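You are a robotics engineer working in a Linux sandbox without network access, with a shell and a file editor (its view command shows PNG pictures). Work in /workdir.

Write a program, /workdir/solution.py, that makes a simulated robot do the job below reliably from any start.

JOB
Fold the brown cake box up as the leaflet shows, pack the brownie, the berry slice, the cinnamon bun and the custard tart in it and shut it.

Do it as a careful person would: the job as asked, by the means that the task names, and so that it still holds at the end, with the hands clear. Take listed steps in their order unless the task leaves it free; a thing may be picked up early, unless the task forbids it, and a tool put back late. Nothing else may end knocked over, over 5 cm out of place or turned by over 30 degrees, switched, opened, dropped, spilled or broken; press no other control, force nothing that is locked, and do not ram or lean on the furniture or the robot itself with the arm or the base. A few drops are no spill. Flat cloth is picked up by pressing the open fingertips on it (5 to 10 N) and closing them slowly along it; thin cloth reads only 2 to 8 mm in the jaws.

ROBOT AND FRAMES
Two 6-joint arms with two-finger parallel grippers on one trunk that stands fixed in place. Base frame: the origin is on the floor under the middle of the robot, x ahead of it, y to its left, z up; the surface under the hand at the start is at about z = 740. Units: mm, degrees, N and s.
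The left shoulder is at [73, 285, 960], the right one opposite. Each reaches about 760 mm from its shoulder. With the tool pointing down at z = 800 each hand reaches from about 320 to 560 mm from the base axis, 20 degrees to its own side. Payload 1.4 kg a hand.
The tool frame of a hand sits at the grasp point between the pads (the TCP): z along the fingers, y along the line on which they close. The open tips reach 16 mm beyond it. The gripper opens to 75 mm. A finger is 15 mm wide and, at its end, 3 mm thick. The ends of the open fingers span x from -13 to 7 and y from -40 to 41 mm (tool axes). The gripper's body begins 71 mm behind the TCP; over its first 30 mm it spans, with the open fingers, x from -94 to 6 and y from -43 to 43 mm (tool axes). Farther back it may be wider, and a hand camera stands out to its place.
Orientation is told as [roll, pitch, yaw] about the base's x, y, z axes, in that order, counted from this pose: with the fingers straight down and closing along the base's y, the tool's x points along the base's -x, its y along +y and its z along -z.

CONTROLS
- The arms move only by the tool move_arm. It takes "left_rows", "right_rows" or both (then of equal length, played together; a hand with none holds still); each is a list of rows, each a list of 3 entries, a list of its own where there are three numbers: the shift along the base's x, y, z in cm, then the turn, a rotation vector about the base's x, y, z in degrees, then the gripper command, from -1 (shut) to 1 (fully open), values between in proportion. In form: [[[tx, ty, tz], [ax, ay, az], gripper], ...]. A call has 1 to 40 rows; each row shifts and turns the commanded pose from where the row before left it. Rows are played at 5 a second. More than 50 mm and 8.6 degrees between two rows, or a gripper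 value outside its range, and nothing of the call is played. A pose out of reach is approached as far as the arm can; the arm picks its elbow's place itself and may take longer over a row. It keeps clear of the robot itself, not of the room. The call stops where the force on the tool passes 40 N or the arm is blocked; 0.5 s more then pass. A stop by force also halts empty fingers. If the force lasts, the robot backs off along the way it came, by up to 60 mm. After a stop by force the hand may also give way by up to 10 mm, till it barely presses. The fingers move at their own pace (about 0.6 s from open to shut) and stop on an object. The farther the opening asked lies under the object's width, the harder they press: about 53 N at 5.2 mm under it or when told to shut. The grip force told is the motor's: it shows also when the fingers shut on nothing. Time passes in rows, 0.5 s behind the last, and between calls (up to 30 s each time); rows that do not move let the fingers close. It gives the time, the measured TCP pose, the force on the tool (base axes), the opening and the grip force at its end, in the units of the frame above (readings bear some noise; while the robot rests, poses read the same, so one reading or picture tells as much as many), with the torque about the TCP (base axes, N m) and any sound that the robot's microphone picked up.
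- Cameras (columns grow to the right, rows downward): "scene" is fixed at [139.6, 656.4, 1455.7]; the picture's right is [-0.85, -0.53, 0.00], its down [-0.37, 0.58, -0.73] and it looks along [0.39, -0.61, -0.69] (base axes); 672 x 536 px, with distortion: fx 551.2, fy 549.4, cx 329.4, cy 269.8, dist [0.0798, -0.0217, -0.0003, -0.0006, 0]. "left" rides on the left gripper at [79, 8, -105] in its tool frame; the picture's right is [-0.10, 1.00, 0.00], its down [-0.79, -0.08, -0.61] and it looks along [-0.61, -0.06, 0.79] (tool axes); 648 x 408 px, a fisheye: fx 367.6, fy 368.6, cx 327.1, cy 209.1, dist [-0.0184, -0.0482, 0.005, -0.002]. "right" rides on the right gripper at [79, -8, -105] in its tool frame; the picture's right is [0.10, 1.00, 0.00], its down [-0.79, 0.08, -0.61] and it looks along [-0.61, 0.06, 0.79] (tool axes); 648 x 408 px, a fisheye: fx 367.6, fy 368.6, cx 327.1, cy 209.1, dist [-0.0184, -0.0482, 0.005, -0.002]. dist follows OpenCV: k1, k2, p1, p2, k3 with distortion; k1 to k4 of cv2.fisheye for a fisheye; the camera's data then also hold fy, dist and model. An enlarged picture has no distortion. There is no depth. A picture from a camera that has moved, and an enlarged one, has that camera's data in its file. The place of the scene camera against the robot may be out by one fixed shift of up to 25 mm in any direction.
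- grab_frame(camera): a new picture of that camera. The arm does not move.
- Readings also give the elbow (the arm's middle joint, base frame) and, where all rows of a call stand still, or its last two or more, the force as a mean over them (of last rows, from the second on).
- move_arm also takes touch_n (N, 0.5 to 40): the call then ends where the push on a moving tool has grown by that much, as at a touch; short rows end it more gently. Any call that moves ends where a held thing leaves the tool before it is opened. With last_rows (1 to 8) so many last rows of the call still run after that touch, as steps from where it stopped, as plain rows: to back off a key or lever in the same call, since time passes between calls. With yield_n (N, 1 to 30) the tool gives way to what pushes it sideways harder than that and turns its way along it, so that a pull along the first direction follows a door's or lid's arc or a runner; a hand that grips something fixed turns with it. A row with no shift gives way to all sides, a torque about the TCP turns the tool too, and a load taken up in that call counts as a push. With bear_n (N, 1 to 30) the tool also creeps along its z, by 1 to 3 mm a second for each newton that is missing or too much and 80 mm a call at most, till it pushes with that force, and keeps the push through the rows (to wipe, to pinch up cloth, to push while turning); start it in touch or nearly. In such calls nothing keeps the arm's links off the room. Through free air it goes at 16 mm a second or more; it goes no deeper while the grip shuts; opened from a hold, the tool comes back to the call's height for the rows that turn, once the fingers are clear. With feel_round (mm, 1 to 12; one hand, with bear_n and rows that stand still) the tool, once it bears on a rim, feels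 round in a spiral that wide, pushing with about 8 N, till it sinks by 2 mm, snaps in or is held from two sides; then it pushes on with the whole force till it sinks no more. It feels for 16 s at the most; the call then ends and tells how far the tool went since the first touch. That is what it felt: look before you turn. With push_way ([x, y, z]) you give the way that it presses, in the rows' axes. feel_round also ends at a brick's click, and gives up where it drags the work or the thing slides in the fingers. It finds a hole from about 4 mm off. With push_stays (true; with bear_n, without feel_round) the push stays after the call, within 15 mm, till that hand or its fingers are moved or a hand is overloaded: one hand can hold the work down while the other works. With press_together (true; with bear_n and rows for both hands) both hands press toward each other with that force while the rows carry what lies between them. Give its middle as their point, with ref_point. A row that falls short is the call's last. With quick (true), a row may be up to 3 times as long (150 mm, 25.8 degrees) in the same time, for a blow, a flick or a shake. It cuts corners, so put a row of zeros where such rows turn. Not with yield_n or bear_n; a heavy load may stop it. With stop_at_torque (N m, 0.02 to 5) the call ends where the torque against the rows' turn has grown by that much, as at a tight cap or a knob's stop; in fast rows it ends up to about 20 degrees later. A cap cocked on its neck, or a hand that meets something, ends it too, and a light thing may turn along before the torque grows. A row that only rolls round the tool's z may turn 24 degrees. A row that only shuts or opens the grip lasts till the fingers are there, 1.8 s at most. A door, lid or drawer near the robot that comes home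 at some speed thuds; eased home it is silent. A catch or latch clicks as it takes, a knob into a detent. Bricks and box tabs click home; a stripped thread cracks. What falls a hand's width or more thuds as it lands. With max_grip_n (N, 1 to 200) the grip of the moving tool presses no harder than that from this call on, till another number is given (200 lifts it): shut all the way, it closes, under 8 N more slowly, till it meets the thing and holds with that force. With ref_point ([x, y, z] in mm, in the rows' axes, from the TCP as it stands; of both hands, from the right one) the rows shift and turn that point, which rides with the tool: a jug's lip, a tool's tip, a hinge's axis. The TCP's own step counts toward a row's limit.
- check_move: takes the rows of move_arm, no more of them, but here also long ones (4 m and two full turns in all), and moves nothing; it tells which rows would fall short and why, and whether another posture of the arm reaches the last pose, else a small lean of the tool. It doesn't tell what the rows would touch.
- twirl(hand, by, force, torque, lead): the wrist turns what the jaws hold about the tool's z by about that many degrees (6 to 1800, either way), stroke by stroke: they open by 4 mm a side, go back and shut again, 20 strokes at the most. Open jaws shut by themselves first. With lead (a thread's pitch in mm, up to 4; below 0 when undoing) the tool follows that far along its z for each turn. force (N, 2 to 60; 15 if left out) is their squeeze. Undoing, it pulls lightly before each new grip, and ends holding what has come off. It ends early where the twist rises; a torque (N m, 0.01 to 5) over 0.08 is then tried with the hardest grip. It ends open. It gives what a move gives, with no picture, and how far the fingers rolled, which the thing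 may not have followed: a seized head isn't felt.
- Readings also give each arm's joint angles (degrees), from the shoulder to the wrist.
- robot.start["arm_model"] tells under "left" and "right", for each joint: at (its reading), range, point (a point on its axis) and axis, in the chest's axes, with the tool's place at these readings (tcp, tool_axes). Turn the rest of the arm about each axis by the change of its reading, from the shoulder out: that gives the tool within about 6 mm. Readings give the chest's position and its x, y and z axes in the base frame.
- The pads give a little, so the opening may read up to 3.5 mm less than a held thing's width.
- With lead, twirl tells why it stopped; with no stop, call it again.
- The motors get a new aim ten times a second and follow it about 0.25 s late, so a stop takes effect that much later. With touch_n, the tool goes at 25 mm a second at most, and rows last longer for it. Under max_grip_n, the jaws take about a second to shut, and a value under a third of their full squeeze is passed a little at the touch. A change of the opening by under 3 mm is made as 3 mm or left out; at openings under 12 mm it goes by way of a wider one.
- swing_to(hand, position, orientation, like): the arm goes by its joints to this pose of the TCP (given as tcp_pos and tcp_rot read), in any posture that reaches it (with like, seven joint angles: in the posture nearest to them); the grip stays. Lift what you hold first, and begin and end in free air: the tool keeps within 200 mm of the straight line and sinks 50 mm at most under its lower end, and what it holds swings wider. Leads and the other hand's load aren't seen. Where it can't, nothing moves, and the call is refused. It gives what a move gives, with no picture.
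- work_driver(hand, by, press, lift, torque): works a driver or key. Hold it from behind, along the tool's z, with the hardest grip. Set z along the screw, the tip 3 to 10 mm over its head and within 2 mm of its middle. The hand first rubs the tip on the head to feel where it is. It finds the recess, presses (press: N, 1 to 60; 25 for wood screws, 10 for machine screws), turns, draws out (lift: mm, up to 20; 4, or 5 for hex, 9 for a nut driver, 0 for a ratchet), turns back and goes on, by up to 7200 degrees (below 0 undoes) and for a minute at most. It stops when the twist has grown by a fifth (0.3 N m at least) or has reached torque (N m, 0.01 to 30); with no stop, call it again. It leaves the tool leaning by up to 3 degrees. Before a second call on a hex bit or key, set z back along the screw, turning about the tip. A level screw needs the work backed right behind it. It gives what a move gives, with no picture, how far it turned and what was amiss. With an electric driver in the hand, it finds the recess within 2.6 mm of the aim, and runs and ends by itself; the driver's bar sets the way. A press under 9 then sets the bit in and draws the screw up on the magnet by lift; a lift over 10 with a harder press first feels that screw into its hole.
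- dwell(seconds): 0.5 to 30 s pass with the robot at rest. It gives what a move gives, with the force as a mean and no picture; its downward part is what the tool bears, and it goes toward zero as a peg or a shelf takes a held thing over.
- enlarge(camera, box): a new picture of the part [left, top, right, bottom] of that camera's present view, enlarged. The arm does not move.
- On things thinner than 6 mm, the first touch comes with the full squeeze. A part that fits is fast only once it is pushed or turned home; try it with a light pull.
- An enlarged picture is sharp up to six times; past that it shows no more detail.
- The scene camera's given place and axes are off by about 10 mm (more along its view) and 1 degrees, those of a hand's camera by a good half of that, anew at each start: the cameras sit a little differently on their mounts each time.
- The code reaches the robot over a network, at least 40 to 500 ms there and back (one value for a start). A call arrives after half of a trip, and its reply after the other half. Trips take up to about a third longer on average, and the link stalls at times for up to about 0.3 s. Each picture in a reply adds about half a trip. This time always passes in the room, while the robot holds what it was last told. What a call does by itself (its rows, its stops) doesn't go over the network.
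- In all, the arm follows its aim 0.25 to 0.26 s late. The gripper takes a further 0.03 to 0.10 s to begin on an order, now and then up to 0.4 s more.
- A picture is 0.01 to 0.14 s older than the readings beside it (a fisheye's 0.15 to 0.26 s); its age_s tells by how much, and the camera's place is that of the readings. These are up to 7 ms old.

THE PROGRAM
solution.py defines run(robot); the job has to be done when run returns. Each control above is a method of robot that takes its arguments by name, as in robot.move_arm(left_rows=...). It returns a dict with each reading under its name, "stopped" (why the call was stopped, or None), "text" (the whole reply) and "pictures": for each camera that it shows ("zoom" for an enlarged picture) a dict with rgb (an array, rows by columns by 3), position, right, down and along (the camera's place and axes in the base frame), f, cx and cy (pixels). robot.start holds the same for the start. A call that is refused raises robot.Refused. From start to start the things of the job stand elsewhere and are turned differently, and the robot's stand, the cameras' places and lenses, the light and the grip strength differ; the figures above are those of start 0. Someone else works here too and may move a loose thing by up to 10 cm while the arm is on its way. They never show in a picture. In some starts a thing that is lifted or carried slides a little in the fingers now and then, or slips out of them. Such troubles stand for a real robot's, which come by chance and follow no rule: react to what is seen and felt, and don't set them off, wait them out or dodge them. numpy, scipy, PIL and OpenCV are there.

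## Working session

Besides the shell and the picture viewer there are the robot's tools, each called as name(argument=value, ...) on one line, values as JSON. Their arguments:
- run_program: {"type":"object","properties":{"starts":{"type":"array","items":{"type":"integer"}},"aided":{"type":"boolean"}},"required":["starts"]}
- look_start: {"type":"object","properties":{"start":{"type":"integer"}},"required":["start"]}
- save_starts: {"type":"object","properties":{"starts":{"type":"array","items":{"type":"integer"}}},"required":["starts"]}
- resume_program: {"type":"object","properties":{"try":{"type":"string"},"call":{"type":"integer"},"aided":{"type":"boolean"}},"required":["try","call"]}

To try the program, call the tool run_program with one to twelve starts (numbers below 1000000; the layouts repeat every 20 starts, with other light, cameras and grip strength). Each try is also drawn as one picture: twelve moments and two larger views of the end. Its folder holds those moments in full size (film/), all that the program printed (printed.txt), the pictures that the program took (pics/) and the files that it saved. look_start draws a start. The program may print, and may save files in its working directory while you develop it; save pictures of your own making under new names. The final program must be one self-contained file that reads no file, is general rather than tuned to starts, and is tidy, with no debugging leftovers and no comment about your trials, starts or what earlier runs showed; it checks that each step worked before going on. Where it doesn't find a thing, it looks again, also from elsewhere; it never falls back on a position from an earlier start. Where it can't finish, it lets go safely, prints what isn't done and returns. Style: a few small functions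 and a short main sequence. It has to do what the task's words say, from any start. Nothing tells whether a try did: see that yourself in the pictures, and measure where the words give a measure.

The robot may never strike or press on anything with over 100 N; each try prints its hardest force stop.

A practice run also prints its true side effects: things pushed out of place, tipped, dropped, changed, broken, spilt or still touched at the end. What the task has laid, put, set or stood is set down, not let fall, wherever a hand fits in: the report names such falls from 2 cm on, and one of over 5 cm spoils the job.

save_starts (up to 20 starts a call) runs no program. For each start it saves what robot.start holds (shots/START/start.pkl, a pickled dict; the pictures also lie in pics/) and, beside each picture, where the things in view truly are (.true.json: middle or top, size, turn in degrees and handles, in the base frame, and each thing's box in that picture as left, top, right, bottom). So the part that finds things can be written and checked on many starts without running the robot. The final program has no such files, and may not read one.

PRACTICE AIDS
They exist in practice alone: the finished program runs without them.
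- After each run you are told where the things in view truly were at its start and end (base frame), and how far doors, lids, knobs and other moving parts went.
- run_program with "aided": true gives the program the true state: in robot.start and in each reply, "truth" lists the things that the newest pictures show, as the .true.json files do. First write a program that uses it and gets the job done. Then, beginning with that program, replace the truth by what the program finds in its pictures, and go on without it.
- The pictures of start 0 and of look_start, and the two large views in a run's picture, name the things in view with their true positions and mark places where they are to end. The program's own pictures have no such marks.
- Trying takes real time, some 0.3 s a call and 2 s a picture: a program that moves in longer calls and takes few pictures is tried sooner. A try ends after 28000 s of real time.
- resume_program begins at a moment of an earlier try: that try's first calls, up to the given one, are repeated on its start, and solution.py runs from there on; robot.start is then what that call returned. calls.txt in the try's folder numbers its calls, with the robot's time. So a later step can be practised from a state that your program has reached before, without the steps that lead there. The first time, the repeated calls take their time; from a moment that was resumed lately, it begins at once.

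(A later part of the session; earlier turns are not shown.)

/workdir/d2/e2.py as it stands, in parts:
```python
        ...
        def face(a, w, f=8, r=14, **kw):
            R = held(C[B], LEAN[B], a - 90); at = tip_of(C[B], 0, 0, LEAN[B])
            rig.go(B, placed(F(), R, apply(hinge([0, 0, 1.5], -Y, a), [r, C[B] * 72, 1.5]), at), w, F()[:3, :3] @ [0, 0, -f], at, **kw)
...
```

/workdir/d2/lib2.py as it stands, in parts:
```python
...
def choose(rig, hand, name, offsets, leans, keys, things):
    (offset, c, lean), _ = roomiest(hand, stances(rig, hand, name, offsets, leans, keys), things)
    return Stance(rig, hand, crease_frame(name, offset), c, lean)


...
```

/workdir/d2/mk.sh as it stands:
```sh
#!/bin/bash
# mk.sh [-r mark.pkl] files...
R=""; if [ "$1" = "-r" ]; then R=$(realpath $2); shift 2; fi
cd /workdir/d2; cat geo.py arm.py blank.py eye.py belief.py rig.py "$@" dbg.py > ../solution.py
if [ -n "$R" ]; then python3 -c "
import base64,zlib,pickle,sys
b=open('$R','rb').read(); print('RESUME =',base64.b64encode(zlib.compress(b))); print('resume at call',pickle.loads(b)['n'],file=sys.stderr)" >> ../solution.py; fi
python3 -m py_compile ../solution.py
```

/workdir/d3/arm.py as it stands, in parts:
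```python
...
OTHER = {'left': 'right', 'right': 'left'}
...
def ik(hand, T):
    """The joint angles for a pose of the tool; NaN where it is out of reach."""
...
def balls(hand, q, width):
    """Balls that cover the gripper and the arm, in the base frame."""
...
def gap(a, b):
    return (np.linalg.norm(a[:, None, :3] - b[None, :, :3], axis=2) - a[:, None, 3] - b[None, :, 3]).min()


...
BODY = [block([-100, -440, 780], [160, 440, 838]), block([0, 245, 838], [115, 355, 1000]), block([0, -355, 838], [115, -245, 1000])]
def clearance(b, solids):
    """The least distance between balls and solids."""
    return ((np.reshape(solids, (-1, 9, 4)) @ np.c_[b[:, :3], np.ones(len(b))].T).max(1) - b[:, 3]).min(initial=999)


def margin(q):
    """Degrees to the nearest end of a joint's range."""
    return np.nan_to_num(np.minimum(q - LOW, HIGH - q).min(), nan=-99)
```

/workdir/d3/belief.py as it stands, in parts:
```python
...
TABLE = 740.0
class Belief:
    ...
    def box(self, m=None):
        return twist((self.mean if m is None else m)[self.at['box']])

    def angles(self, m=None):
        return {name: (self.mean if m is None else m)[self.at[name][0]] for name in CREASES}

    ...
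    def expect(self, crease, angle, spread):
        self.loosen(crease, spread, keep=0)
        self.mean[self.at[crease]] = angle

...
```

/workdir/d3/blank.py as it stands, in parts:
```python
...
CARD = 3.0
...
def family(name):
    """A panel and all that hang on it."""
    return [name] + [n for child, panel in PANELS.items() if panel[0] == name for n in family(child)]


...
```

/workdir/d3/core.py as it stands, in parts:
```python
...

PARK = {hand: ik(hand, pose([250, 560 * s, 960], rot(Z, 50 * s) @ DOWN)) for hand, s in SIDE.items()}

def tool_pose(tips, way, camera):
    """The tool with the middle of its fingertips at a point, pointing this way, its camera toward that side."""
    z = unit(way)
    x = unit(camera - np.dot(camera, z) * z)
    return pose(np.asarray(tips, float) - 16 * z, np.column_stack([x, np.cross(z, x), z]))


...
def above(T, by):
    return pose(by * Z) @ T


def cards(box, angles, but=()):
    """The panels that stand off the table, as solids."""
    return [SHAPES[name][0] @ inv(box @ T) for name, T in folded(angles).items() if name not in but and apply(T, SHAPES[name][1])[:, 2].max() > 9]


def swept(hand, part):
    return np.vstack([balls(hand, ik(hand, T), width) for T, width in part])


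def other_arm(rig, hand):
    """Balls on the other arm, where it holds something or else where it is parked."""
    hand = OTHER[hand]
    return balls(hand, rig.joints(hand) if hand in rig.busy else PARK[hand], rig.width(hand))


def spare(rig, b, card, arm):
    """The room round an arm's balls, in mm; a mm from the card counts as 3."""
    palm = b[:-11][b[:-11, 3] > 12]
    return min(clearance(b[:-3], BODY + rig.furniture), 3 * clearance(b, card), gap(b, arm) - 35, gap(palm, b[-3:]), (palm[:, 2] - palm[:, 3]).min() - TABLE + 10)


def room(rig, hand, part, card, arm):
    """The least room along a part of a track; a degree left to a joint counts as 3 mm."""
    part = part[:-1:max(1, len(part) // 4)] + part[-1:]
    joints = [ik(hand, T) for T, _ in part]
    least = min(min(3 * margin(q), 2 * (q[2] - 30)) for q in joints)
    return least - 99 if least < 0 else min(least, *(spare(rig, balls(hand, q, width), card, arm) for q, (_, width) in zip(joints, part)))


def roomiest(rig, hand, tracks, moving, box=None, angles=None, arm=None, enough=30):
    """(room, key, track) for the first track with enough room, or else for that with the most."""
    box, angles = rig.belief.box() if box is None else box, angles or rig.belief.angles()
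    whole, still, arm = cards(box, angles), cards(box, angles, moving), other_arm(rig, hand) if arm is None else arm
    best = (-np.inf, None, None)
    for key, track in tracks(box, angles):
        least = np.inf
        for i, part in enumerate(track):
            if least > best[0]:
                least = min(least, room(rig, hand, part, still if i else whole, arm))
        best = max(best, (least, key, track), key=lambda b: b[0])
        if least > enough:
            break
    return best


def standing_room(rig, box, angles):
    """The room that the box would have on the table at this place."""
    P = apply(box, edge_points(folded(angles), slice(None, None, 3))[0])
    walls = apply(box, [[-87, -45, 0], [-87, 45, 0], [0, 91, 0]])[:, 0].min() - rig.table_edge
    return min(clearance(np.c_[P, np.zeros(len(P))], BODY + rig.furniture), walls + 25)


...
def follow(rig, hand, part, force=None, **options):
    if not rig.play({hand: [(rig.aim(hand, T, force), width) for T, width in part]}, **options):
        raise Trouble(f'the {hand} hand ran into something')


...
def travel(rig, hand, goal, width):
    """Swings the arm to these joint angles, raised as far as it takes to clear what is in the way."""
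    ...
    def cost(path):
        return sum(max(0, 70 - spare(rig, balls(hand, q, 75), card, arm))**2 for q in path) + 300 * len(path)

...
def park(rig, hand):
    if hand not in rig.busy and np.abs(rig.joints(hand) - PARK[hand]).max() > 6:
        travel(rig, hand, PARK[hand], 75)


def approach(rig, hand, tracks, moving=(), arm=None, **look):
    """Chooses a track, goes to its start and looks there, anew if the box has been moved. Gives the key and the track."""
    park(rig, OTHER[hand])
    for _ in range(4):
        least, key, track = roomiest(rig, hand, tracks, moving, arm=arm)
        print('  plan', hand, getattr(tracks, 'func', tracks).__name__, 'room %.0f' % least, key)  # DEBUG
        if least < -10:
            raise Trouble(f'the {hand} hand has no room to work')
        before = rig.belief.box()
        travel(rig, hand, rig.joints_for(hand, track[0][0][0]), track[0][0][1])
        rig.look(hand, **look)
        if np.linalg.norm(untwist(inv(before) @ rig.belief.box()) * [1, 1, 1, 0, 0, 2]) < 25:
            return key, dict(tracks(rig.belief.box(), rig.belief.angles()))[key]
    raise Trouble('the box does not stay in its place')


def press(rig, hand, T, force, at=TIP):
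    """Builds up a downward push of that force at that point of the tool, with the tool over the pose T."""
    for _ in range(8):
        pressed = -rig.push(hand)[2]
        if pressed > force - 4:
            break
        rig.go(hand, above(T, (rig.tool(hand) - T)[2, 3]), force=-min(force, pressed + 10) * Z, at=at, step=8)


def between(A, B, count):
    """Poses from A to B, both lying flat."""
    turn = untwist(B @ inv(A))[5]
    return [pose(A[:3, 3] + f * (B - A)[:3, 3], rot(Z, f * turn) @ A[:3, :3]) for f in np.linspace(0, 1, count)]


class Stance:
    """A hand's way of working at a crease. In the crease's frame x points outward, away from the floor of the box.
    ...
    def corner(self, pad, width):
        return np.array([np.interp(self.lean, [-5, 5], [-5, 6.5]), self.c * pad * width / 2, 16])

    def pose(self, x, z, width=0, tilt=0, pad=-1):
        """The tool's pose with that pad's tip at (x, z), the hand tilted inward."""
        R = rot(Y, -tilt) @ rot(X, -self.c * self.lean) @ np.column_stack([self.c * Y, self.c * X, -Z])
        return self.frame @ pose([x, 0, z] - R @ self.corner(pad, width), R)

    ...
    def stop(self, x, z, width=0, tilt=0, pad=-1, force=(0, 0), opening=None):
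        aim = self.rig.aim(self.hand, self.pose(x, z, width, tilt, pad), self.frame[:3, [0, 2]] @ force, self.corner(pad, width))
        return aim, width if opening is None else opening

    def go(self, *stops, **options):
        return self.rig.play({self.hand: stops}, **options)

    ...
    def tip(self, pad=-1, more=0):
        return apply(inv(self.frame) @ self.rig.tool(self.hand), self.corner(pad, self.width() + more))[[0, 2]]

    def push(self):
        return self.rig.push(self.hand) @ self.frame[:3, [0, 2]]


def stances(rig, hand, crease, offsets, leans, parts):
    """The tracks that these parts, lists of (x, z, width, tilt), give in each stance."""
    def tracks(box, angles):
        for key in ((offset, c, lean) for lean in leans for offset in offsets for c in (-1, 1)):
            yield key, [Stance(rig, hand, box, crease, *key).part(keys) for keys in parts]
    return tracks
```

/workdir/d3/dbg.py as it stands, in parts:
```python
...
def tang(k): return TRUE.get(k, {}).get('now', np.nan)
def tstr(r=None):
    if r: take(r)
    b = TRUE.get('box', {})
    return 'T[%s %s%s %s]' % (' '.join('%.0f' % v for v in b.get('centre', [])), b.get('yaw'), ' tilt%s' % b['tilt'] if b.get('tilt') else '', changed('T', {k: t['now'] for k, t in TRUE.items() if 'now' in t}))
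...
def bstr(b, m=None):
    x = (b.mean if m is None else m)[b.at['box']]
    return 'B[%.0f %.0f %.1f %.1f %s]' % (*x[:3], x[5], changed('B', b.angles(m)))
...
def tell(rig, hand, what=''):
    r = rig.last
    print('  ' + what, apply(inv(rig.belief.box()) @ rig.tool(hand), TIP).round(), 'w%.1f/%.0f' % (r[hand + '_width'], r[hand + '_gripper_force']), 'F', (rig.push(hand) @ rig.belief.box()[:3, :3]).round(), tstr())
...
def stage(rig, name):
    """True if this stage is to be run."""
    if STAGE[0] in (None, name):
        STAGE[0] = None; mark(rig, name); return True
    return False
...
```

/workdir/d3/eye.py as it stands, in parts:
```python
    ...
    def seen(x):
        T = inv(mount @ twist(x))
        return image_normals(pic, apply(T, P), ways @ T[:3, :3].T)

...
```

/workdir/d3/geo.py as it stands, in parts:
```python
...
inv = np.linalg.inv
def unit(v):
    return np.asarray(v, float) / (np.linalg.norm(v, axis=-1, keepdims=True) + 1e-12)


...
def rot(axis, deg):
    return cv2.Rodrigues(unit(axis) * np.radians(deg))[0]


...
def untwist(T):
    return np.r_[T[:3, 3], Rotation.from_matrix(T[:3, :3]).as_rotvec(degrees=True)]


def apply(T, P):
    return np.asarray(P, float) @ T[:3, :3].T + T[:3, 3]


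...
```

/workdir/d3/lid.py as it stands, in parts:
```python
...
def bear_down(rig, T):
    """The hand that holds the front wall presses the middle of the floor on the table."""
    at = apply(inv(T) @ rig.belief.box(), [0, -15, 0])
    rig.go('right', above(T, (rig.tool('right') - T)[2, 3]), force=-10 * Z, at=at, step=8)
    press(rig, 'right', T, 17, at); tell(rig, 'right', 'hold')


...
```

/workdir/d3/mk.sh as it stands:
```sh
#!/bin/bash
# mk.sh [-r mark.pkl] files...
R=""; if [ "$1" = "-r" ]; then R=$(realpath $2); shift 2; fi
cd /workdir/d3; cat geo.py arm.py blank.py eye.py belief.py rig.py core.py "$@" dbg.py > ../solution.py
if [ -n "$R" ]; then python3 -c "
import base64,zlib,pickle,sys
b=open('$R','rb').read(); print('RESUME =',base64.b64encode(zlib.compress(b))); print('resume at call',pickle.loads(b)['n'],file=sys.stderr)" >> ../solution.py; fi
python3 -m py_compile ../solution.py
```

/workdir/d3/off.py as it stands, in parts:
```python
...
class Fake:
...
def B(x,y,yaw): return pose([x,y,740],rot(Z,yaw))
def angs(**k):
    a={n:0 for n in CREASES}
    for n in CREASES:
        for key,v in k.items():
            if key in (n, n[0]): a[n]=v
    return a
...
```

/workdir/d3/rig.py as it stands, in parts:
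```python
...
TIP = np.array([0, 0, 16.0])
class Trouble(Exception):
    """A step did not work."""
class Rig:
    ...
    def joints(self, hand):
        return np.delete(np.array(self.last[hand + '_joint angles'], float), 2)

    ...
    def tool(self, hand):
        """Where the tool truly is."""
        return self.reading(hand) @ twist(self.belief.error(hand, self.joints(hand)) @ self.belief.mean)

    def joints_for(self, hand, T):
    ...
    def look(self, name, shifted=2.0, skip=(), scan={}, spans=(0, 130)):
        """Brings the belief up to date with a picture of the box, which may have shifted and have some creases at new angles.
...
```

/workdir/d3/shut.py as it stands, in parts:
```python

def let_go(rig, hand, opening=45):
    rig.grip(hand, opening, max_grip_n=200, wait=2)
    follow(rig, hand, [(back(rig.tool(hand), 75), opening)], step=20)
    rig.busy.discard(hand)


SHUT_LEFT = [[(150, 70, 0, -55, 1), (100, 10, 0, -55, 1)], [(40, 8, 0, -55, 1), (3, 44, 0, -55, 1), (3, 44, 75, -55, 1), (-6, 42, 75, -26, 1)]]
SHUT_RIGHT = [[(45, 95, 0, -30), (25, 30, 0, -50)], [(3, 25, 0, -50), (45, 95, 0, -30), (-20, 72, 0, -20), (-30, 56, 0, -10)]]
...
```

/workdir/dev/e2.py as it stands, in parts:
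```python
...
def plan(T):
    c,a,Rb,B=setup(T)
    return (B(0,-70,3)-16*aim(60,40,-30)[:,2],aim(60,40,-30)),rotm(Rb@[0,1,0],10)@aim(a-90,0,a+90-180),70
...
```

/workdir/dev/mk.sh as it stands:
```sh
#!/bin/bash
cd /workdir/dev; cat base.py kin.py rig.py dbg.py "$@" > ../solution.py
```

```bash
cd /workdir; for r in 041 044 ; do echo == $r; cut -c1-170 runs/${r}_start30/printed.txt | head -30; done
```

```text
== 041
== mark c call 213 318s T[357 191 742 8.0 side-=81 ear+-=-7 side+=86 ear++=-7]
  plan left room 45 (0, -1, -25, 1)
  pinch [-89. -25.  26.] w2.3/29 F [ 1.  1. -1.] T[357 190 741 8.0 side-=86]
carried B[364 267 740.6 0.2 side-=80 side+=86] T[371 265 742 -1.0 side-=81]
  plan left room 34 (87, 0, 1)
  most [ 71. -49.  34.] w2.5/29 F [ -1.   3. -11.] T[378 274 741 -6.0 ear+-=154]
B[374 272 740.4 -6.4 ear+-=82] T[381 274 742 -7.0 ear+-=82]
  plan left room 49 (87, 0, -1)
  most [-77. -51.  34.] w2.3/28 F [-1.  1. -5.] T[380 276 741 -7.0 ear--=162 side-=88]
B[375 275 740.7 -5.9 ear--=84] T[381 276 742 -7.0 ear--=85 side-=81]
  plan left room 46 (87, 0, 1)
  most [75. 51. 31.] w2.3/29 F [ -2.   2. -10.] T[400 258 742 6.0 ear++=149]
B[396 257 740.3 7.6 ear++=78] T[404 257 742 7.0 ear++=75]
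  plan left room 63 (87, 0, -1)
  most [-77.  50.  33.] w2.3/27 F [ -1.  -0. -14.] T[403 255 741 7.0 side-=89 ear-+=161]
B[395 258 739.2 6.4 ear-+=86] T[401 256 742 6.0 side-=82 ear-+=84]
== mark e call 265 447s T[401 256 742 6.0 ]
  plan left room 59 (0, -1, 25, 1)
  pinch [-87.  24.  26.] w2.3/28 F [ 0. -0. -1.] T[404 254 741 5.0 side-=86]
  tip [-129. -122.  103.] w2.1/55 F [  5.  -9. -14.] T[375 133 805 7.0 tilt44 front=44 back=-2]
  tip [-131.  -59.   27.] w2.1/55 F [  0.   4. -10.] T[369 170 743 7.0 tilt1 front=18 back=1]
carried B[363 170 738.9 6.6 ] T[369 170 742 7.0 side-=82]
== mark f call 277 474s T[369 170 742 7.0 ]
  plan right room 35 (-20, -1, 10)
  plan left room 16 (50, 20, 1)
  hold [-84.  22.  27.] w2.1/55 F [  2.  -2. -13.] T[373 169 741 6.0 front=16 ear--=88 side-=92]
   [ -14. -210.   11.] w0.0/42 F [-0.  0. -1.] T[373 169 741 6.0 ]
   [ -17. -184.   10.] w0.0/42 F [-0.  0. -1.] T[373 169 741 6.0 ]
   [ -16. -173.   28.] w0.0/42 F [0. 2. 2.] T[373 169 741 6.0 front=23]
   [ -16. -153.   58.] w0.0/42 F [-1.  1.  1.] T[373 169 741 6.0 rim=6 inner=5 front=40]
== 044
== mark e call 265 447s T[401 256 742 6.0 ear-+=84 side-=82 ear++=75 side+=86 ear--=84 ear+-=81]
  plan left room 69 (0, -1, 25, -1)
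  pinch [-87.  24.  26.] w2.3/29 F [-1.  0. -1.] T[404 256 741 6.0 side-=86]
carried B[367 219 738.5 -10.5 side-=80 ear--=84 ear-+=86 side+=87 ear+-=82 ear++=78] T[371 219 742 -11.0 side-=82]
  plan left room 6 (0, -1, 20)
d16(16) F4,-24 t-4.2 z4.8 w64/11 a3 | 12(-12,62;-1,-27) 18(-3,51;-5,-15) 17(-2,50;-0,-23) 16(-2,50;1,-27) rest 4 T[376 220 742 -12.0 rim=4 inner=6]
d17(15) F5,-22 t-4.0 z3.8 w58/9 a6 | 14(-7,56;-2,-24) 17(-2,48;-5,-18) 12(1,45;-5,-18) 8(2,45;0,-22) rest 4 T[376 220 742 -12.0 inner=17]
d17(14) F6,-22 t-3.7 z3.0 w58/8 a5 | 11(-8,54;-1,-24) 14(-3,46;-4,-13) 11(-1,44;-1,-22) 7(1,43;-2,-20) rest 4 T[375 223 742 -12.0 inner=26]
d17(14) F5,-22 t-3.7 z2.8 w43/3 a10 | 11(6,2;1,-19) 19(3,2;1,-23) 23(2,2;1,-24) 23(3,2;1,-23) rest 7 T[378 219 742 -14.0 rim=7 inner=57]
d14(17) F-0,-18 t0.2 z0.9 w42/2 a8 | 15(-10,17;-0,-13) 14(-8,2;-2,-15) 17(-11,2;-4,-20) 18(-12,3;-5,-21) rest 8 T[375 234 742 -14.0 inner=60]
d14(16) F-1,-19 t0.8 z1.0 w53/0 a8 | 13(-13,28;2,-20) 13(-10,7;-1,-12) 13(-10,2;-5,-14) 13(-10,2;-4,-17) rest 8 T[377 245 742 -14.0 inner=63]
d14(17) F-3,-21 t0.8 z1.6 w39/2 a8 | 13(-7,12;-1,-12) 18(-5,2;-6,-14) 22(-7,2;-3,-18) 22(-7,2;-4,-18) rest 8 T[372 256 742 -13.0 ]
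== mark f call 358 590s T[372 256 742 -13.0 ]
```

```bash
cd /workdir && python3 - <<'E'
s=open('d3/core.py').read()
i=s.index('def press('); j=s.index('def between')
s=s[:i]+'''def press(rig, hand, T, force, at=TIP, deepest=15):
    """Builds up this push, a mostly downward one, at that point of the tool, over the pose T and not far under it."""
    for _ in range(8):
        pressed, height = -rig.push(hand)[2], (rig.tool(hand) - T)[2, 3]
        if pressed > -force[2] - 4 or height < -deepest:
            break
        rig.go(hand, above(T, height), force=force * min(1, (pressed + 10) / -force[2]), at=at, step=8)


'''+s[j:]
open('d3/core.py','w').write(s)
s=open('d3/lid.py').read().replace("press(rig, 'right', T, 17, at)","press(rig, 'right', T, -17 * Z, at)")
open('d3/lid.py','w').write(s)
E
cat > d3/sides.py <<'E'


# ---------------------------------------------------------------- the side walls

def pin_tracks(s, v, box, angles):
    for lean in (30, 45, 15):
        for u in (-45 * s, -65 * s, -20 * s):
            spot = apply(box, [u, v, CARD + 3])
            out = unit((spot - [60, -300, 0]) * [1, 1, 0])
            for turn, roll in product((0, 30, -30), (0, 90, -90)):
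                T = tool_pose(spot, rot(Z, turn) @ rot(np.cross(out, Z), lean) @ -Z, rot(Z, turn + roll) @ -out)
                yield (lean, u, turn, roll), [[(above(T, 90), 0), (T, 0)]]


def at_edge(angle, beyond=0, over=0):
    """The key that has the outer pad on the edge of a side wall at that angle, and past the upright on its face."""
    c, s = np.cos(np.radians(angle)), np.sin(np.radians(angle))
    return (51.2 if c > 0 else 45) * c + 1.5 * s + beyond, 1.5 + 45 * s - 3 * c + over, np.interp(angle, [20, 50, 100, 125], [60, 25, 25, 0]), np.interp(angle, [20, 90], [-6, 0]), 1


def side_tracks(rig, s, offsets=(-30, 0, -60, 30)):
    now = rig.belief.angles()['side', s]
    return stances(rig, 'left', ('side', s), offsets, (10, 20, 0, -10, 30), [[at_edge(now, 5, 90)], [at_edge(now, 12), at_edge(60), at_edge(110), at_edge(152)]])


def side_plan(rig, s, box=None):
    """The room for both hands at a side wall, where along it they work, and the balls on the left arm's way."""
    plans = []
    for offset in (-30, 0, -60, 30):
        least, _, track = roomiest(rig, 'left', side_tracks(rig, s, [offset]), family(('side', s)), box, arm=balls('right', PARK['right'], 0))
        arm = swept('left', sum(track, [])) if least > -50 else None
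        plans.append((least if arm is None else min(least, roomiest(rig, 'right', partial(pin_tracks, s, offset), (), box, arm=arm, enough=min(least, 30) - 1)[0]), offset, arm))
        if plans[-1][0] > 25:
            break
    return max(plans, key=lambda plan: plan[0])


def fold_side(rig, s, most):
    """The right hand pins the floor; the left one drags the wall up by its edge and bends it over."""
    belief, name = rig.belief, ('side', s)
    _, offset, arm = side_plan(rig, s)
    (high, (spot, _)), = approach(rig, 'right', partial(pin_tracks, s, offset), arm=arm, shifted=5)[1]
    follow(rig, 'right', [high, (above(spot, 6), 0)], step=20)
    rig.busy.add('right')
    press(rig, 'right', spot, belief.box()[:3, :3] @ [7 * s, 0, -28]); tell(rig, 'right', 'pin')
    key, _ = approach(rig, 'left', side_tracks(rig, s, [offset]), family(name), shifted=3)
    hand, now, low = Stance(rig, 'left', belief.box(), name, *key), max(0, belief.angles()[name]), 0
    hand.go(hand.stop(*at_edge(now, 12, 40)), hand.stop(*at_edge(now, 12, 6)), step=15)
    if now < 6:
        press(rig, 'left', hand.pose(*at_edge(0, 12)), -13 * Z, hand.corner(1, 60), deepest=3)
        low = hand.tip(1)[1] + 1.5
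    print('  low %.1f' % low, hand.push(), end=' ')
    hand.go(hand.stop(*at_edge(now, 0, low), (-PUSH, -3)), step=4, wait=1); print(hand.tip(1), hand.push(), '%.0f |' % tang(name), end=' ')
    arc = np.arange(now + 4, most, 4)
    for part in (arc[:4], arc[4:8], arc[8:16], arc[16:], [most]):
        hand.go(*[hand.stop(*at_edge(a, 0, low), (-np.interp(a, [25, 60], [PUSH, 4]), -np.interp(a, [135, 150], [0, 10]))) for a in part], step=8); print('%.0f:%.0f' % (part[-1], tang(name)), hand.push(), end=' ')
    print('ears %.0f' % tang(('ear', s, 1)))
    hand.go(*[hand.stop(*at_edge(a, 0, low)[:2], 0, 0, 1) for a in (most - 10, 125, 100)], hand.stop(20, 50, 0, 0, 1), hand.stop(25, 105, 0, -5, 1), step=12)
    let_go(rig, 'right', 0)
    for t in (-1, 1):
        belief.expect(('ear', s, t), -10, 10)
    print(' ', rig.look('left', shifted=5, scan={name: range(0, 105, 7)}), bstr(belief), tstr())


PUSH = 14
E
python3 - <<'E'
s=open('/workdir/d3/shut.py').read()
i=s.index('def let_go'); j=s.index('SHUT_LEFT =')
lg=s[i:j]; open('/workdir/d3/shut.py','w').write(s[:i]+s[j:])
s=open('/workdir/d3/core.py').read()
s=s.replace('def between(',lg+'def between(')
open('/workdir/d3/core.py','w').write(s)
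E
cat > tmp/p7.py <<'E'
import os; os.environ['MODS']='geo arm blank eye belief rig core sides'
exec(open('d3/off.py').read())
L=[(326,50,-36),(342,42,4),(469,113,15),(283,-35,-13),(300,149,22),(423,240,2),(374,293,-22),(458,45,-2),(421,246,-10),(364,199,18),(368,164,2),(282,141,-10),(398,190,-8),(431,239,26),(407,114,32),(407,178,9),(338,130,-20),(431,277,-25),(376,256,8),(423,152,28)]
for i,l in enumerate(L):
    rig=Fake(); box=B(*l); out=[]; t=time.time()
    for s in (-1,1):
        r,off,arm=side_plan(rig,s,box)
        a=roomiest(rig,'left',side_tracks(rig,s,[off]),family(('side',s)),box,arm=balls('right',PARK['right'],0))
        p=roomiest(rig,'right',partial(pin_tracks,s,off),(),box,arm=arm) if arm is not None else (0,0)
        out.append('%4.0f L%.0f%s R%.0f%s'%(r,a[0],a[1],p[0],p[1]))
    print(i,l,' | '.join(out),'%.1fs'%(time.time()-t))
E
python3 tmp/p7.py
```

```text
0 (326, 50, -36)   17 L17(0, 1, -10) R18(45, 65, 30, -90) |   -7 L19(30, -1, -10) R-7(45, -45, -30, 90) 0.7s
1 (342, 42, 4)  -56 L-1(0, -1, -10) R-56(30, 65, 30, -90) |   10 L48(-60, 1, 30) R10(30, -45, -30, 90) 0.8s
2 (469, 113, 15)  -62 L51(0, -1, 10) R-62(45, 65, 30, 0) |    7 L7(30, 1, 30) R32(45, -65, 0, 90) 0.3s
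3 (283, -35, -13)  -40 L-40(30, -1, 10) R-28(15, 65, 30, 0) |  -16 L50(30, 1, 20) R-16(30, -20, -30, 90) 0.6s
4 (300, 149, 22)  -57 L-37(30, -1, -10) R-57(30, 65, 30, -90) |   -0 L51(-60, 1, 10) R-0(30, -45, -30, -90) 0.8s
5 (423, 240, 2)  -57 L51(-60, -1, 10) R-57(45, 65, 30, 0) |   24 L30(-60, -1, -10) R24(45, -65, 0, 90) 0.5s
6 (374, 293, -22)   12 L17(-60, 1, -10) R12(45, 65, 30, -90) |  -10 L51(-30, -1, 10) R-10(45, -65, -30, -90) 0.5s
7 (458, 45, -2)  -44 L51(0, -1, 10) R-44(15, 65, 0, -90) | -396 L-396(-30, -1, 10) R00 0.4s
8 (421, 246, -10)  -43 L51(-60, -1, 10) R-43(45, 65, 30, -90) |    9 L22(-60, -1, -10) R9(45, -65, -30, -90) 0.5s
9 (364, 199, 18)  -51 L37(-30, -1, 10) R-51(45, 65, 30, 0) |   15 L51(-60, 1, 10) R15(45, -65, 0, 90) 0.7s
10 (368, 164, 2)  -53 L25(-30, -1, -10) R-53(15, 65, 0, -90) |    7 L42(-60, 1, 10) R7(45, -45, -30, -90) 0.8s
11 (282, 141, -10)  -40 L-40(0, -1, 10) R-29(45, 65, 30, -90) |  -11 L43(30, -1, 10) R-11(30, -65, -30, -90) 0.6s
12 (398, 190, -8)  -45 L46(0, -1, 10) R-45(45, 65, 30, -90) |    9 L34(0, 1, 20) R9(45, -65, -30, -90) 0.6s
13 (431, 239, 26)  -65 L51(-30, -1, 10) R-65(45, 65, 0, -90) |   29 L41(-30, 1, 20) R29(45, -65, 0, 90) 0.3s
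14 (407, 114, 32)  -66 L51(30, -1, 10) R-66(30, 45, 30, -90) |   29 L50(-30, 1, 20) R29(45, -65, 0, -90) 0.5s
15 (407, 178, 9)  -49 L51(-60, -1, 10) R-49(45, 65, 30, 0) |   29 L42(-30, 1, 20) R29(45, -65, 0, 90) 0.4s
16 (338, 130, -20)   -1 L17(30, 1, -10) R-1(45, 65, 30, -90) |  -12 L45(0, -1, 10) R-12(45, -45, -30, 90) 0.8s
17 (431, 277, -25)   -8 L51(0, 1, 10) R-8(45, 65, 30, 90) |  -17 L32(-60, -1, 10) R-17(45, -65, -30, -90) 0.4s
18 (376, 256, 8)  -54 L41(-60, -1, 10) R-54(45, 65, 30, 0) |   14 L36(-30, -1, 10) R14(45, -65, 0, 90) 0.5s
19 (423, 152, 28)  -68 L51(-60, -1, 10) R-68(30, 45, 30, -90) |   29 L48(-30, 1, 20) R29(45, -65, 0, 90) 0.5s
```

```bash
cd /workdir && cat > tmp/p8.py <<'E'
import os; os.environ['MODS']='geo arm blank eye belief rig core sides'
exec(open('d3/off.py').read())
L=[(326,50,-36),(342,42,4),(469,113,15),(283,-35,-13),(300,149,22),(423,240,2),(374,293,-22),(458,45,-2),(421,246,-10),(364,199,18),(368,164,2),(282,141,-10),(398,190,-8),(431,239,26),(407,114,32),(407,178,9),(338,130,-20),(431,277,-25),(376,256,8),(423,152,28)]
L+= [(380,y,a) for y in (150,250) for a in (-20,0,20)]
far=np.array([[0,0,0,0.]]); A=angs()
END=float(sys.argv[1]); TILT=float(sys.argv[2])
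def key(a,b=0):
    k=list(at_edge(a,b)); k[3]=np.interp(a,[20,90,150],[-6,0,TILT]); return k
for i,l in enumerate(L):
    rig=Fake(); box=B(*l); out=[]
    for s in (-1,1):
        best=(-999,)
        for off in (-60,-30,0,30):
            Ls=[]
            for c in (-1,1):
                for lean in (-20,-10,0,10,20,30):
                    part=Stance(rig,'left',box,('side',s),off,c,lean).part([key(0,12),key(min(60,END)),key(min(110,END)),key(END)])
                    r=room(rig,'left',part,[],far)
                    if r>5: Ls.append((r,(off,c,lean),swept('left',part)))
            if not Ls: continue
            for lean,u,dv,turn,roll in product((45,55),(45,70),(0,-25),(0,25,-25,50,-50),(0,90,-90)):
                spot=apply(box,[-s*u,off+dv,6]); o=unit((spot-[60,-300,0])*[1,1,0])
                T=tool_pose(spot,rot(Z,turn)@rot(np.cross(o,Z),lean)@-Z,rot(Z,turn+roll)@-o)
                r=room(rig,'right',[(T,0)],[],far)
                if r<best[0]+1: continue
                b=swept('right',[(T,0)])
                for rl,k,bl in Ls:
                    m=min(r,rl,gap(b,bl)-35,30)+dv/5
                    if m>best[0]: best=(round(m),k,(lean,u,dv,turn,roll))
        out.append('%-48s'%(best,))
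    print('%2d %-16s'%(i,l),' | '.join(out).replace(' ','') if 0 else ' | '.join(out))
E
python3 tmp/p8.py 152 -20 > tmp/o1.txt & python3 tmp/p8.py 80 0 > tmp/o2.txt; wait; cat tmp/o1.txt; cut -d'|' -f1,2 tmp/o2.txt | sed -E 's/, \([^|]*\)\)//g' | awk '{$1=$1};1' | tr '\n' ';'
```

```text
 0 (326, 50, -36)   (25, (30, 1, -20), (55, 70, 0, 50, -90))         | (22, (30, -1, -20), (45, 70, 0, 0, 0))          
 1 (342, 42, 4)     (-999,)                                          | (26, (-60, 1, 30), (45, 70, 0, 25, 0))          
 2 (469, 113, 15)   (18, (-30, -1, 30), (55, 45, -25, 50, -90))      | (24, (30, 1, 30), (55, 70, 0, -50, 90))         
 3 (283, -35, -13)  (-999,)                                          | (10, (30, -1, -20), (45, 45, -25, 25, 0))       
 4 (300, 149, 22)   (-999,)                                          | (26, (-60, 1, 30), (45, 70, 0, 25, 0))          
 5 (423, 240, 2)    (25, (-30, 1, -20), (45, 70, -25, 25, -90))      | (30, (-60, -1, -20), (45, 45, 0, 0, 90))        
 6 (374, 293, -22)  (30, (-30, 1, -20), (45, 45, 0, 25, -90))        | (26, (-60, -1, -20), (45, 70, 0, 0, 0))         
 7 (458, 45, -2)    (29, (0, -1, 30), (45, 70, 0, 50, -90))          | (-999,)                                         
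 8 (421, 246, -10)  (30, (-60, 1, -20), (45, 70, 0, 25, -90))        | (30, (-60, -1, -20), (45, 45, 0, 0, 90))        
 9 (364, 199, 18)   (23, (-60, -1, 30), (55, 45, 0, 50, -90))        | (30, (-60, 1, 0), (45, 45, 0, 0, 90))           
10 (368, 164, 2)    (26, (-60, -1, 10), (55, 70, 0, 50, -90))        | (27, (-60, -1, -20), (45, 70, 0, 25, -90))      
11 (282, 141, -10)  (-999,)                                          | (11, (30, -1, -10), (45, 70, 0, 25, 0))         
12 (398, 190, -8)   (30, (-60, -1, 20), (45, 45, 0, 50, -90))        | (30, (-60, -1, -20), (45, 45, 0, 0, 90))        
13 (431, 239, 26)   (-5, (-30, -1, 30), (55, 70, -25, 25, 0))        | (30, (-60, 1, 20), (45, 45, 0, 0, 90))          
14 (407, 114, 32)   (12, (30, -1, 30), (45, 70, -25, 50, 0))         | (30, (-60, 1, 20), (45, 45, 0, 0, 90))          
15 (407, 178, 9)    (27, (-60, -1, 30), (55, 45, 0, 50, -90))        | (30, (-60, 1, 20), (45, 45, 0, 0, 90))          
16 (338, 130, -20)  (24, (30, 1, -20), (55, 70, 0, 50, -90))         | (25, (-30, -1, -20), (45, 70, 0, 0, 0))         
17 (431, 277, -25)  (30, (-60, 1, -20), (45, 45, 0, 25, -90))        | (27, (-60, -1, 0), (55, 45, 0, -25, -90))       
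18 (376, 256, 8)    (23, (-30, 1, -20), (45, 70, -25, 25, -90))      | (30, (-60, -1, -20), (45, 45, 0, 0, 90))        
19 (423, 152, 28)   (6, (-60, -1, 30), (45, 70, -25, 50, 0))         | (30, (-60, 1, 20), (45, 45, 0, 0, 90))          
20 (380, 150, -20)  (30, (-60, 1, -20), (45, 45, 0, 25, -90))        | (30, (0, -1, -20), (45, 45, 0, 0, 90))          
21 (380, 150, 0)    (30, (-60, -1, 30), (45, 45, 0, 50, -90))        | (30, (-60, -1, -20), (45, 45, 0, 0, -90))       
22 (380, 150, 20)   (22, (-30, -1, 30), (55, 70, 0, 50, -90))        | (30, (-60, 1, 10), (45, 45, 0, 0, 90))          
23 (380, 250, -20)  (30, (-60, 1, -20), (45, 45, 0, 25, -90))        | (27, (0, -1, -20), (45, 45, 0, 0, 90))          
24 (380, 250, 0)    (27, (-30, 1, -20), (55, 45, 0, 25, -90))        | (30, (-60, -1, -20), (45, 45, 0, 0, 90))        
25 (380, 250, 20)   (10, (-30, -1, 30), (45, 70, -25, 25, 0))        | (30, (-60, 1, 0), (45, 45, 0, 0, 90))           
0 (326, 50, -36) (25 | (26;1 (342, 42, 4) (-999,) | (26;2 (469, 113, 15) (18 | (24;3 (283, -35, -13) (-999,) | (12;4 (300, 149, 22) (-999,) | (26;5 (423, 240, 2) (25 | (30;6 (374, 293, -22) (30 | (26;7 (458, 45, -2) (30 | (-999,);8 (421, 246, -10) (30 | (30;9 (364, 199, 18) (23 | (30;10 (368, 164, 2) (26 | (30;11 (282, 141, -10) (-999,) | (11;12 (398, 190, -8) (30 | (30;13 (431, 239, 26) (-5 | (30;14 (407, 114, 32) (17 | (30;15 (407, 178, 9) (27 | (30;16 (338, 130, -20) (24 | (25;17 (431, 277, -25) (30 | (29;18 (376, 256, 8) (25 | (30;19 (423, 152, 28) (6 | (30;20 (380, 150, -20) (30 | (30;21 (380, 150, 0) (30 | (30;22 (380, 150, 20) (27 | (30;23 (380, 250, -20) (30 | (30;24 (380, 250, 0) (30 | (30;25 (380, 250, 20) (13 | (30;
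```

```bash
cd /workdir && cp -r d3 d3_old && python3 - <<'E'
s=open('d3/core.py').read()
i=s.index('def other_arm'); j=s.index('def standing_room')
s=s[:i]+'''def other_arm(rig, hand):
    """Balls on the other arm, where it holds something or else where it is parked."""
    hand = OTHER[hand]
    return balls(hand, rig.joints(hand) if hand in rig.busy else PARK[hand], rig.width(hand))


def spare(rig, b, card):
    """The room round an arm's balls, in mm; a mm from the card counts as 3."""
    palm = b[:-11][b[:-11, 3] > 12]
    return min(clearance(b[:-3], BODY + rig.furniture), 3 * clearance(b, card), gap(palm, b[-3:]), (palm[:, 2] - palm[:, 3]).min() - TABLE + 10)


def choices(rig, hand, tracks, moving=(), box=None, angles=None):
    """(room, key, balls on the arm's way) for each track that the hand could take; a degree left to a joint counts as 3 mm."""
    box, angles = rig.belief.box() if box is None else box, angles or rig.belief.angles()
    whole, still = cards(box, angles), cards(box, angles, moving)
    for key, track in tracks(box, angles):
        stops = [(ik(hand, T), width, still if i else whole) for i, part in enumerate(track) for T, width in part[:-1:max(1, len(part) // 4)] + part[-1:]]
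        least = min(min(3 * margin(q), 2 * (q[2] - 30)) for q, _, _ in stops)
        if least > 0:
            way = [balls(hand, q, width) for q, width, _ in stops]
            yield min(least, *(spare(rig, b, stop[2]) for b, stop in zip(way, stops))), key, np.vstack(way)


def first_best(plans, enough):
    """Of plans that begin with their room, the first with enough, or else that with the most."""
    best = (-np.inf, None, None)
    for plan in plans:
        best = max(best, plan, key=lambda plan: plan[0])
        if best[0] >= enough:
            break
    return best


def roomiest(options, arm, enough=30):
    return first_best(((min(least, gap(way, arm) - ELBOW_ROOM), key, way) for least, key, way in options), enough)


def roomiest_pair(lefts, rights, enough=25):
    """(room, the left hand's key, the right one's) for two hands that work at once."""
    lefts, rights = (sorted(options, key=lambda option: -min(option[0], enough)) for options in (lefts, rights))
    best = (-np.inf, None, None)
    for left, right in product(lefts, rights):
        if min(left[0], right[0], enough) > best[0]:
            best = max(best, (min(left[0], right[0], gap(left[2], right[2]) - ELBOW_ROOM), left[1], right[1]), key=lambda plan: plan[0])
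    return best


'''+s[j:]
s=s.replace("PARK = {hand","ELBOW_ROOM = 35\nPARK = {hand")
s=s.replace("max(0, 70 - spare(rig, balls(hand, q, 75), card, arm))**2 for q in path)","max(0, 70 - min(spare(rig, b, card), gap(b, arm) - ELBOW_ROOM))**2 for b in (balls(hand, q, 75) for q in path))")
i=s.index('def swept'); j=s.index('def other_arm'); s=s[:i]+s[j:]
i=s.index('def approach'); j=s.index('def press')
s=s[:i]+'''def choose(rig, hand, tracks, moving=()):
    return needs_room(roomiest(choices(rig, hand, tracks, moving), other_arm(rig, hand)))[0]


def needs_room(plan):
    print('  room %.0f' % plan[0], *[p for p in plan[1:] if isinstance(p, tuple)])  # DEBUG
    if plan[0] < -10:
        raise Trouble('there is no room to work')
    return plan[1:]


def approach(rig, hand, tracks, key, **look):
    """Goes to the start of a track and looks there. Gives the track as the box is then seen."""
    belief = rig.belief
    park(rig, OTHER[hand])
    before, (start, width) = belief.box(), dict(tracks(belief.box(), belief.angles()))[key][0][0]
    travel(rig, hand, rig.joints_for(hand, start), width)
    if not rig.look(hand, **look):
        raise Trouble(f'the {hand} hand does not see the box')
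    if np.linalg.norm(untwist(inv(before) @ belief.box()) * [1, 1, 1, 0, 0, 2]) > 35:
        raise Trouble('the box has been moved')
    return dict(tracks(belief.box(), belief.angles()))[key]


'''+s[j:]
open('d3/core.py','w').write(s)

s=open('d3/sides.py').read()
i=s.index('def pin_tracks'); j=s.index('def fold_side')
s=s[:i]+'''def pin_tracks(s, v, box, angles):
    for lean, u, turn, roll in product((30, 45, 55), (-45 * s, -70 * s), (0, 25, -25, 50), (0, -90, 90)):
        spot = apply(box, [u, v, CARD + 3])
        out = rot(Z, turn) @ unit((spot - [60, -300, 0]) * [1, 1, 0])
        T = tool_pose(spot, rot(np.cross(out, Z), lean) @ -Z, rot(Z, roll) @ -out)
        yield (lean, u, turn, roll), [[(above(T, 90), 0), (T, 0)]]


def at_edge(angle, beyond=0, over=0):
    """The key that has the outer pad on the edge of a side wall at that angle, and past the upright on its face."""
    c, s = np.cos(np.radians(angle)), np.sin(np.radians(angle))
    width, tilt = np.interp(angle, [20, 50, 100, 125], [60, 25, 25, 0]), np.interp(angle, [20, 90, 150], [-6, 0, -15])
    return (51.2 if c > 0 else 45) * c + 1.5 * s + beyond, 1.5 + 45 * s - 3 * c + over, width, tilt, 1


def side_tracks(rig, s, v):
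    now = max(0, rig.belief.angles()['side', s])
    return stances(rig, 'left', ('side', s), [v], (10, 20, -10, -20, 30), [[at_edge(now, 5, 90)], [at_edge(now, 12), at_edge(60), at_edge(110), at_edge(152)]])


def side_plan(rig, s, box=None):
    return first_best((roomiest_pair(choices(rig, 'left', side_tracks(rig, s, v), family(('side', s)), box), choices(rig, 'right', partial(pin_tracks, s, v), (), box))
                       for v in (-30, -60, 0, 30)), 22)


'''+s[j:]
s=s.replace('''    _, offset, arm = side_plan(rig, s)
    (high, (spot, _)), = approach(rig, 'right', partial(pin_tracks, s, offset), arm=arm, shifted=5)[1]''','''    key, pin = needs_room(side_plan(rig, s))
    (high, (spot, _)), = approach(rig, 'right', partial(pin_tracks, s, key[0]), pin, shifted=5)''')
s=s.replace("key, _ = approach(rig, 'left', side_tracks(rig, s, [offset]), family(name), shifted=3)","approach(rig, 'left', side_tracks(rig, s, key[0]), key, shifted=3)")
s=s.replace("hand.stop(*at_edge(a, 0, low)[:2], 0, 0, 1) for a in (most - 10, 125, 100)], hand.stop(20, 50, 0, 0, 1), hand.stop(25, 105, 0, -5, 1)","hand.stop(*at_edge(a, 0, low), opening=0) for a in (most - 10, 125)], hand.stop(-5, 48, 0, 0, 1), hand.stop(20, 50, 0, 0, 1), hand.stop(25, 105, 0, -5, 1)")
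open('d3/sides.py','w').write(s)
s=open('tmp/p7.py').read()
i=s.index('        r,off,arm'); j=s.index('    print(i')
s=s[:i]+"        out.append('%4.0f %s %s'%side_plan(rig,s,box))\n"+s[j:]
open('tmp/p7.py','w').write(s)
E
python3 tmp/p7.py
```

```text
0 (326, 50, -36)   25 (0, 1, -20) (30, 45, 50, -90) |   14 (0, -1, -20) (45, -70, 0, 0) 0.7s
1 (342, 42, 4)    1 (-60, -1, 20) (45, 70, 50, 0) |   24 (30, 1, 20) (45, -70, 0, 0) 0.9s
2 (469, 113, 15)   -1 (-30, -1, 30) (55, 70, 50, 0) |   19 (30, -1, -20) (30, -45, 0, -90) 0.8s
3 (283, -35, -13)  -40 (30, -1, 10) (30, 45, 25, 0) |    8 (30, -1, -20) (30, -70, 25, 0) 0.5s
4 (300, 149, 22)  -15 (-60, -1, 20) (45, 70, 50, 0) |   25 (-30, 1, 30) (45, -70, 25, 0) 0.6s
5 (423, 240, 2)   14 (-60, 1, -20) (45, 70, 25, 0) |   29 (-30, -1, -10) (45, -45, 0, 90) 0.6s
6 (374, 293, -22)   26 (-30, 1, -10) (45, 70, 25, -90) |    8 (0, 1, 30) (55, -45, -25, -90) 0.8s
7 (458, 45, -2)   16 (30, -1, 30) (55, 70, 50, -90) | -inf None None 1.0s
8 (421, 246, -10)   20 (-60, 1, -20) (45, 70, 25, 0) |   23 (-60, -1, -20) (45, -70, 0, 90) 0.8s
9 (364, 199, 18)    6 (-60, -1, 30) (45, 70, 50, 0) |   26 (-30, 1, 10) (45, -45, 0, 90) 0.7s
10 (368, 164, 2)   24 (-30, -1, 30) (55, 70, 50, -90) |   26 (-30, -1, -10) (45, -45, -25, 0) 0.3s
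11 (282, 141, -10)  -40 (0, -1, 10) (30, 45, 25, 0) |   11 (30, -1, -20) (45, -70, 25, 0) 0.7s
12 (398, 190, -8)   27 (-30, 1, -10) (55, 45, 50, -90) |   26 (-30, -1, -10) (45, -70, 0, 0) 0.3s
13 (431, 239, 26)  -33 (-60, -1, 30) (55, 70, 25, 0) |   30 (-30, 1, 20) (30, -70, 0, -90) 0.4s
14 (407, 114, 32)   -7 (30, -1, 30) (55, 70, 50, 0) |   25 (-30, 1, 20) (30, -45, 0, -90) 0.8s
15 (407, 178, 9)   12 (0, 1, -20) (45, 70, 25, 0) |   28 (-30, 1, 20) (30, -70, 0, 90) 0.8s
16 (338, 130, -20)   24 (30, 1, -20) (45, 45, 50, -90) |   25 (-30, -1, -20) (45, -70, 0, 0) 0.4s
17 (431, 277, -25)   27 (-30, 1, -10) (55, 70, 25, -90) |   10 (-60, -1, 10) (55, -70, -25, -90) 0.6s
18 (376, 256, 8)   14 (-60, 1, -20) (45, 70, 25, 0) |   26 (-30, -1, 10) (45, -70, 0, 0) 0.7s
19 (423, 152, 28)   -7 (-30, -1, 30) (55, 70, 50, 0) |   35 (-30, 1, 20) (30, -45, 0, 90) 0.8s
```

```bash
cd /workdir && cat > d3/e2.py <<'E'


def trial(rig):
    if stage(rig, 'a'):
        print(rig.look('left', spans=(250,)), rig.look('scene', shifted=0), end=' ')
        park(rig, 'left'); park(rig, 'right')
        print(rig.look('scene', shifted=0), bstr(rig.belief))
        s = max((-1, 1), key=lambda s: side_plan(rig, s)[0])
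        for _ in range(2):
            if rig.belief.angles()['side', s] < 80:
                fold_side(rig, s, 153)
    stage(rig, 'b')
E
d3/mk.sh sides.py e2.py
```

```text
(no output)
```

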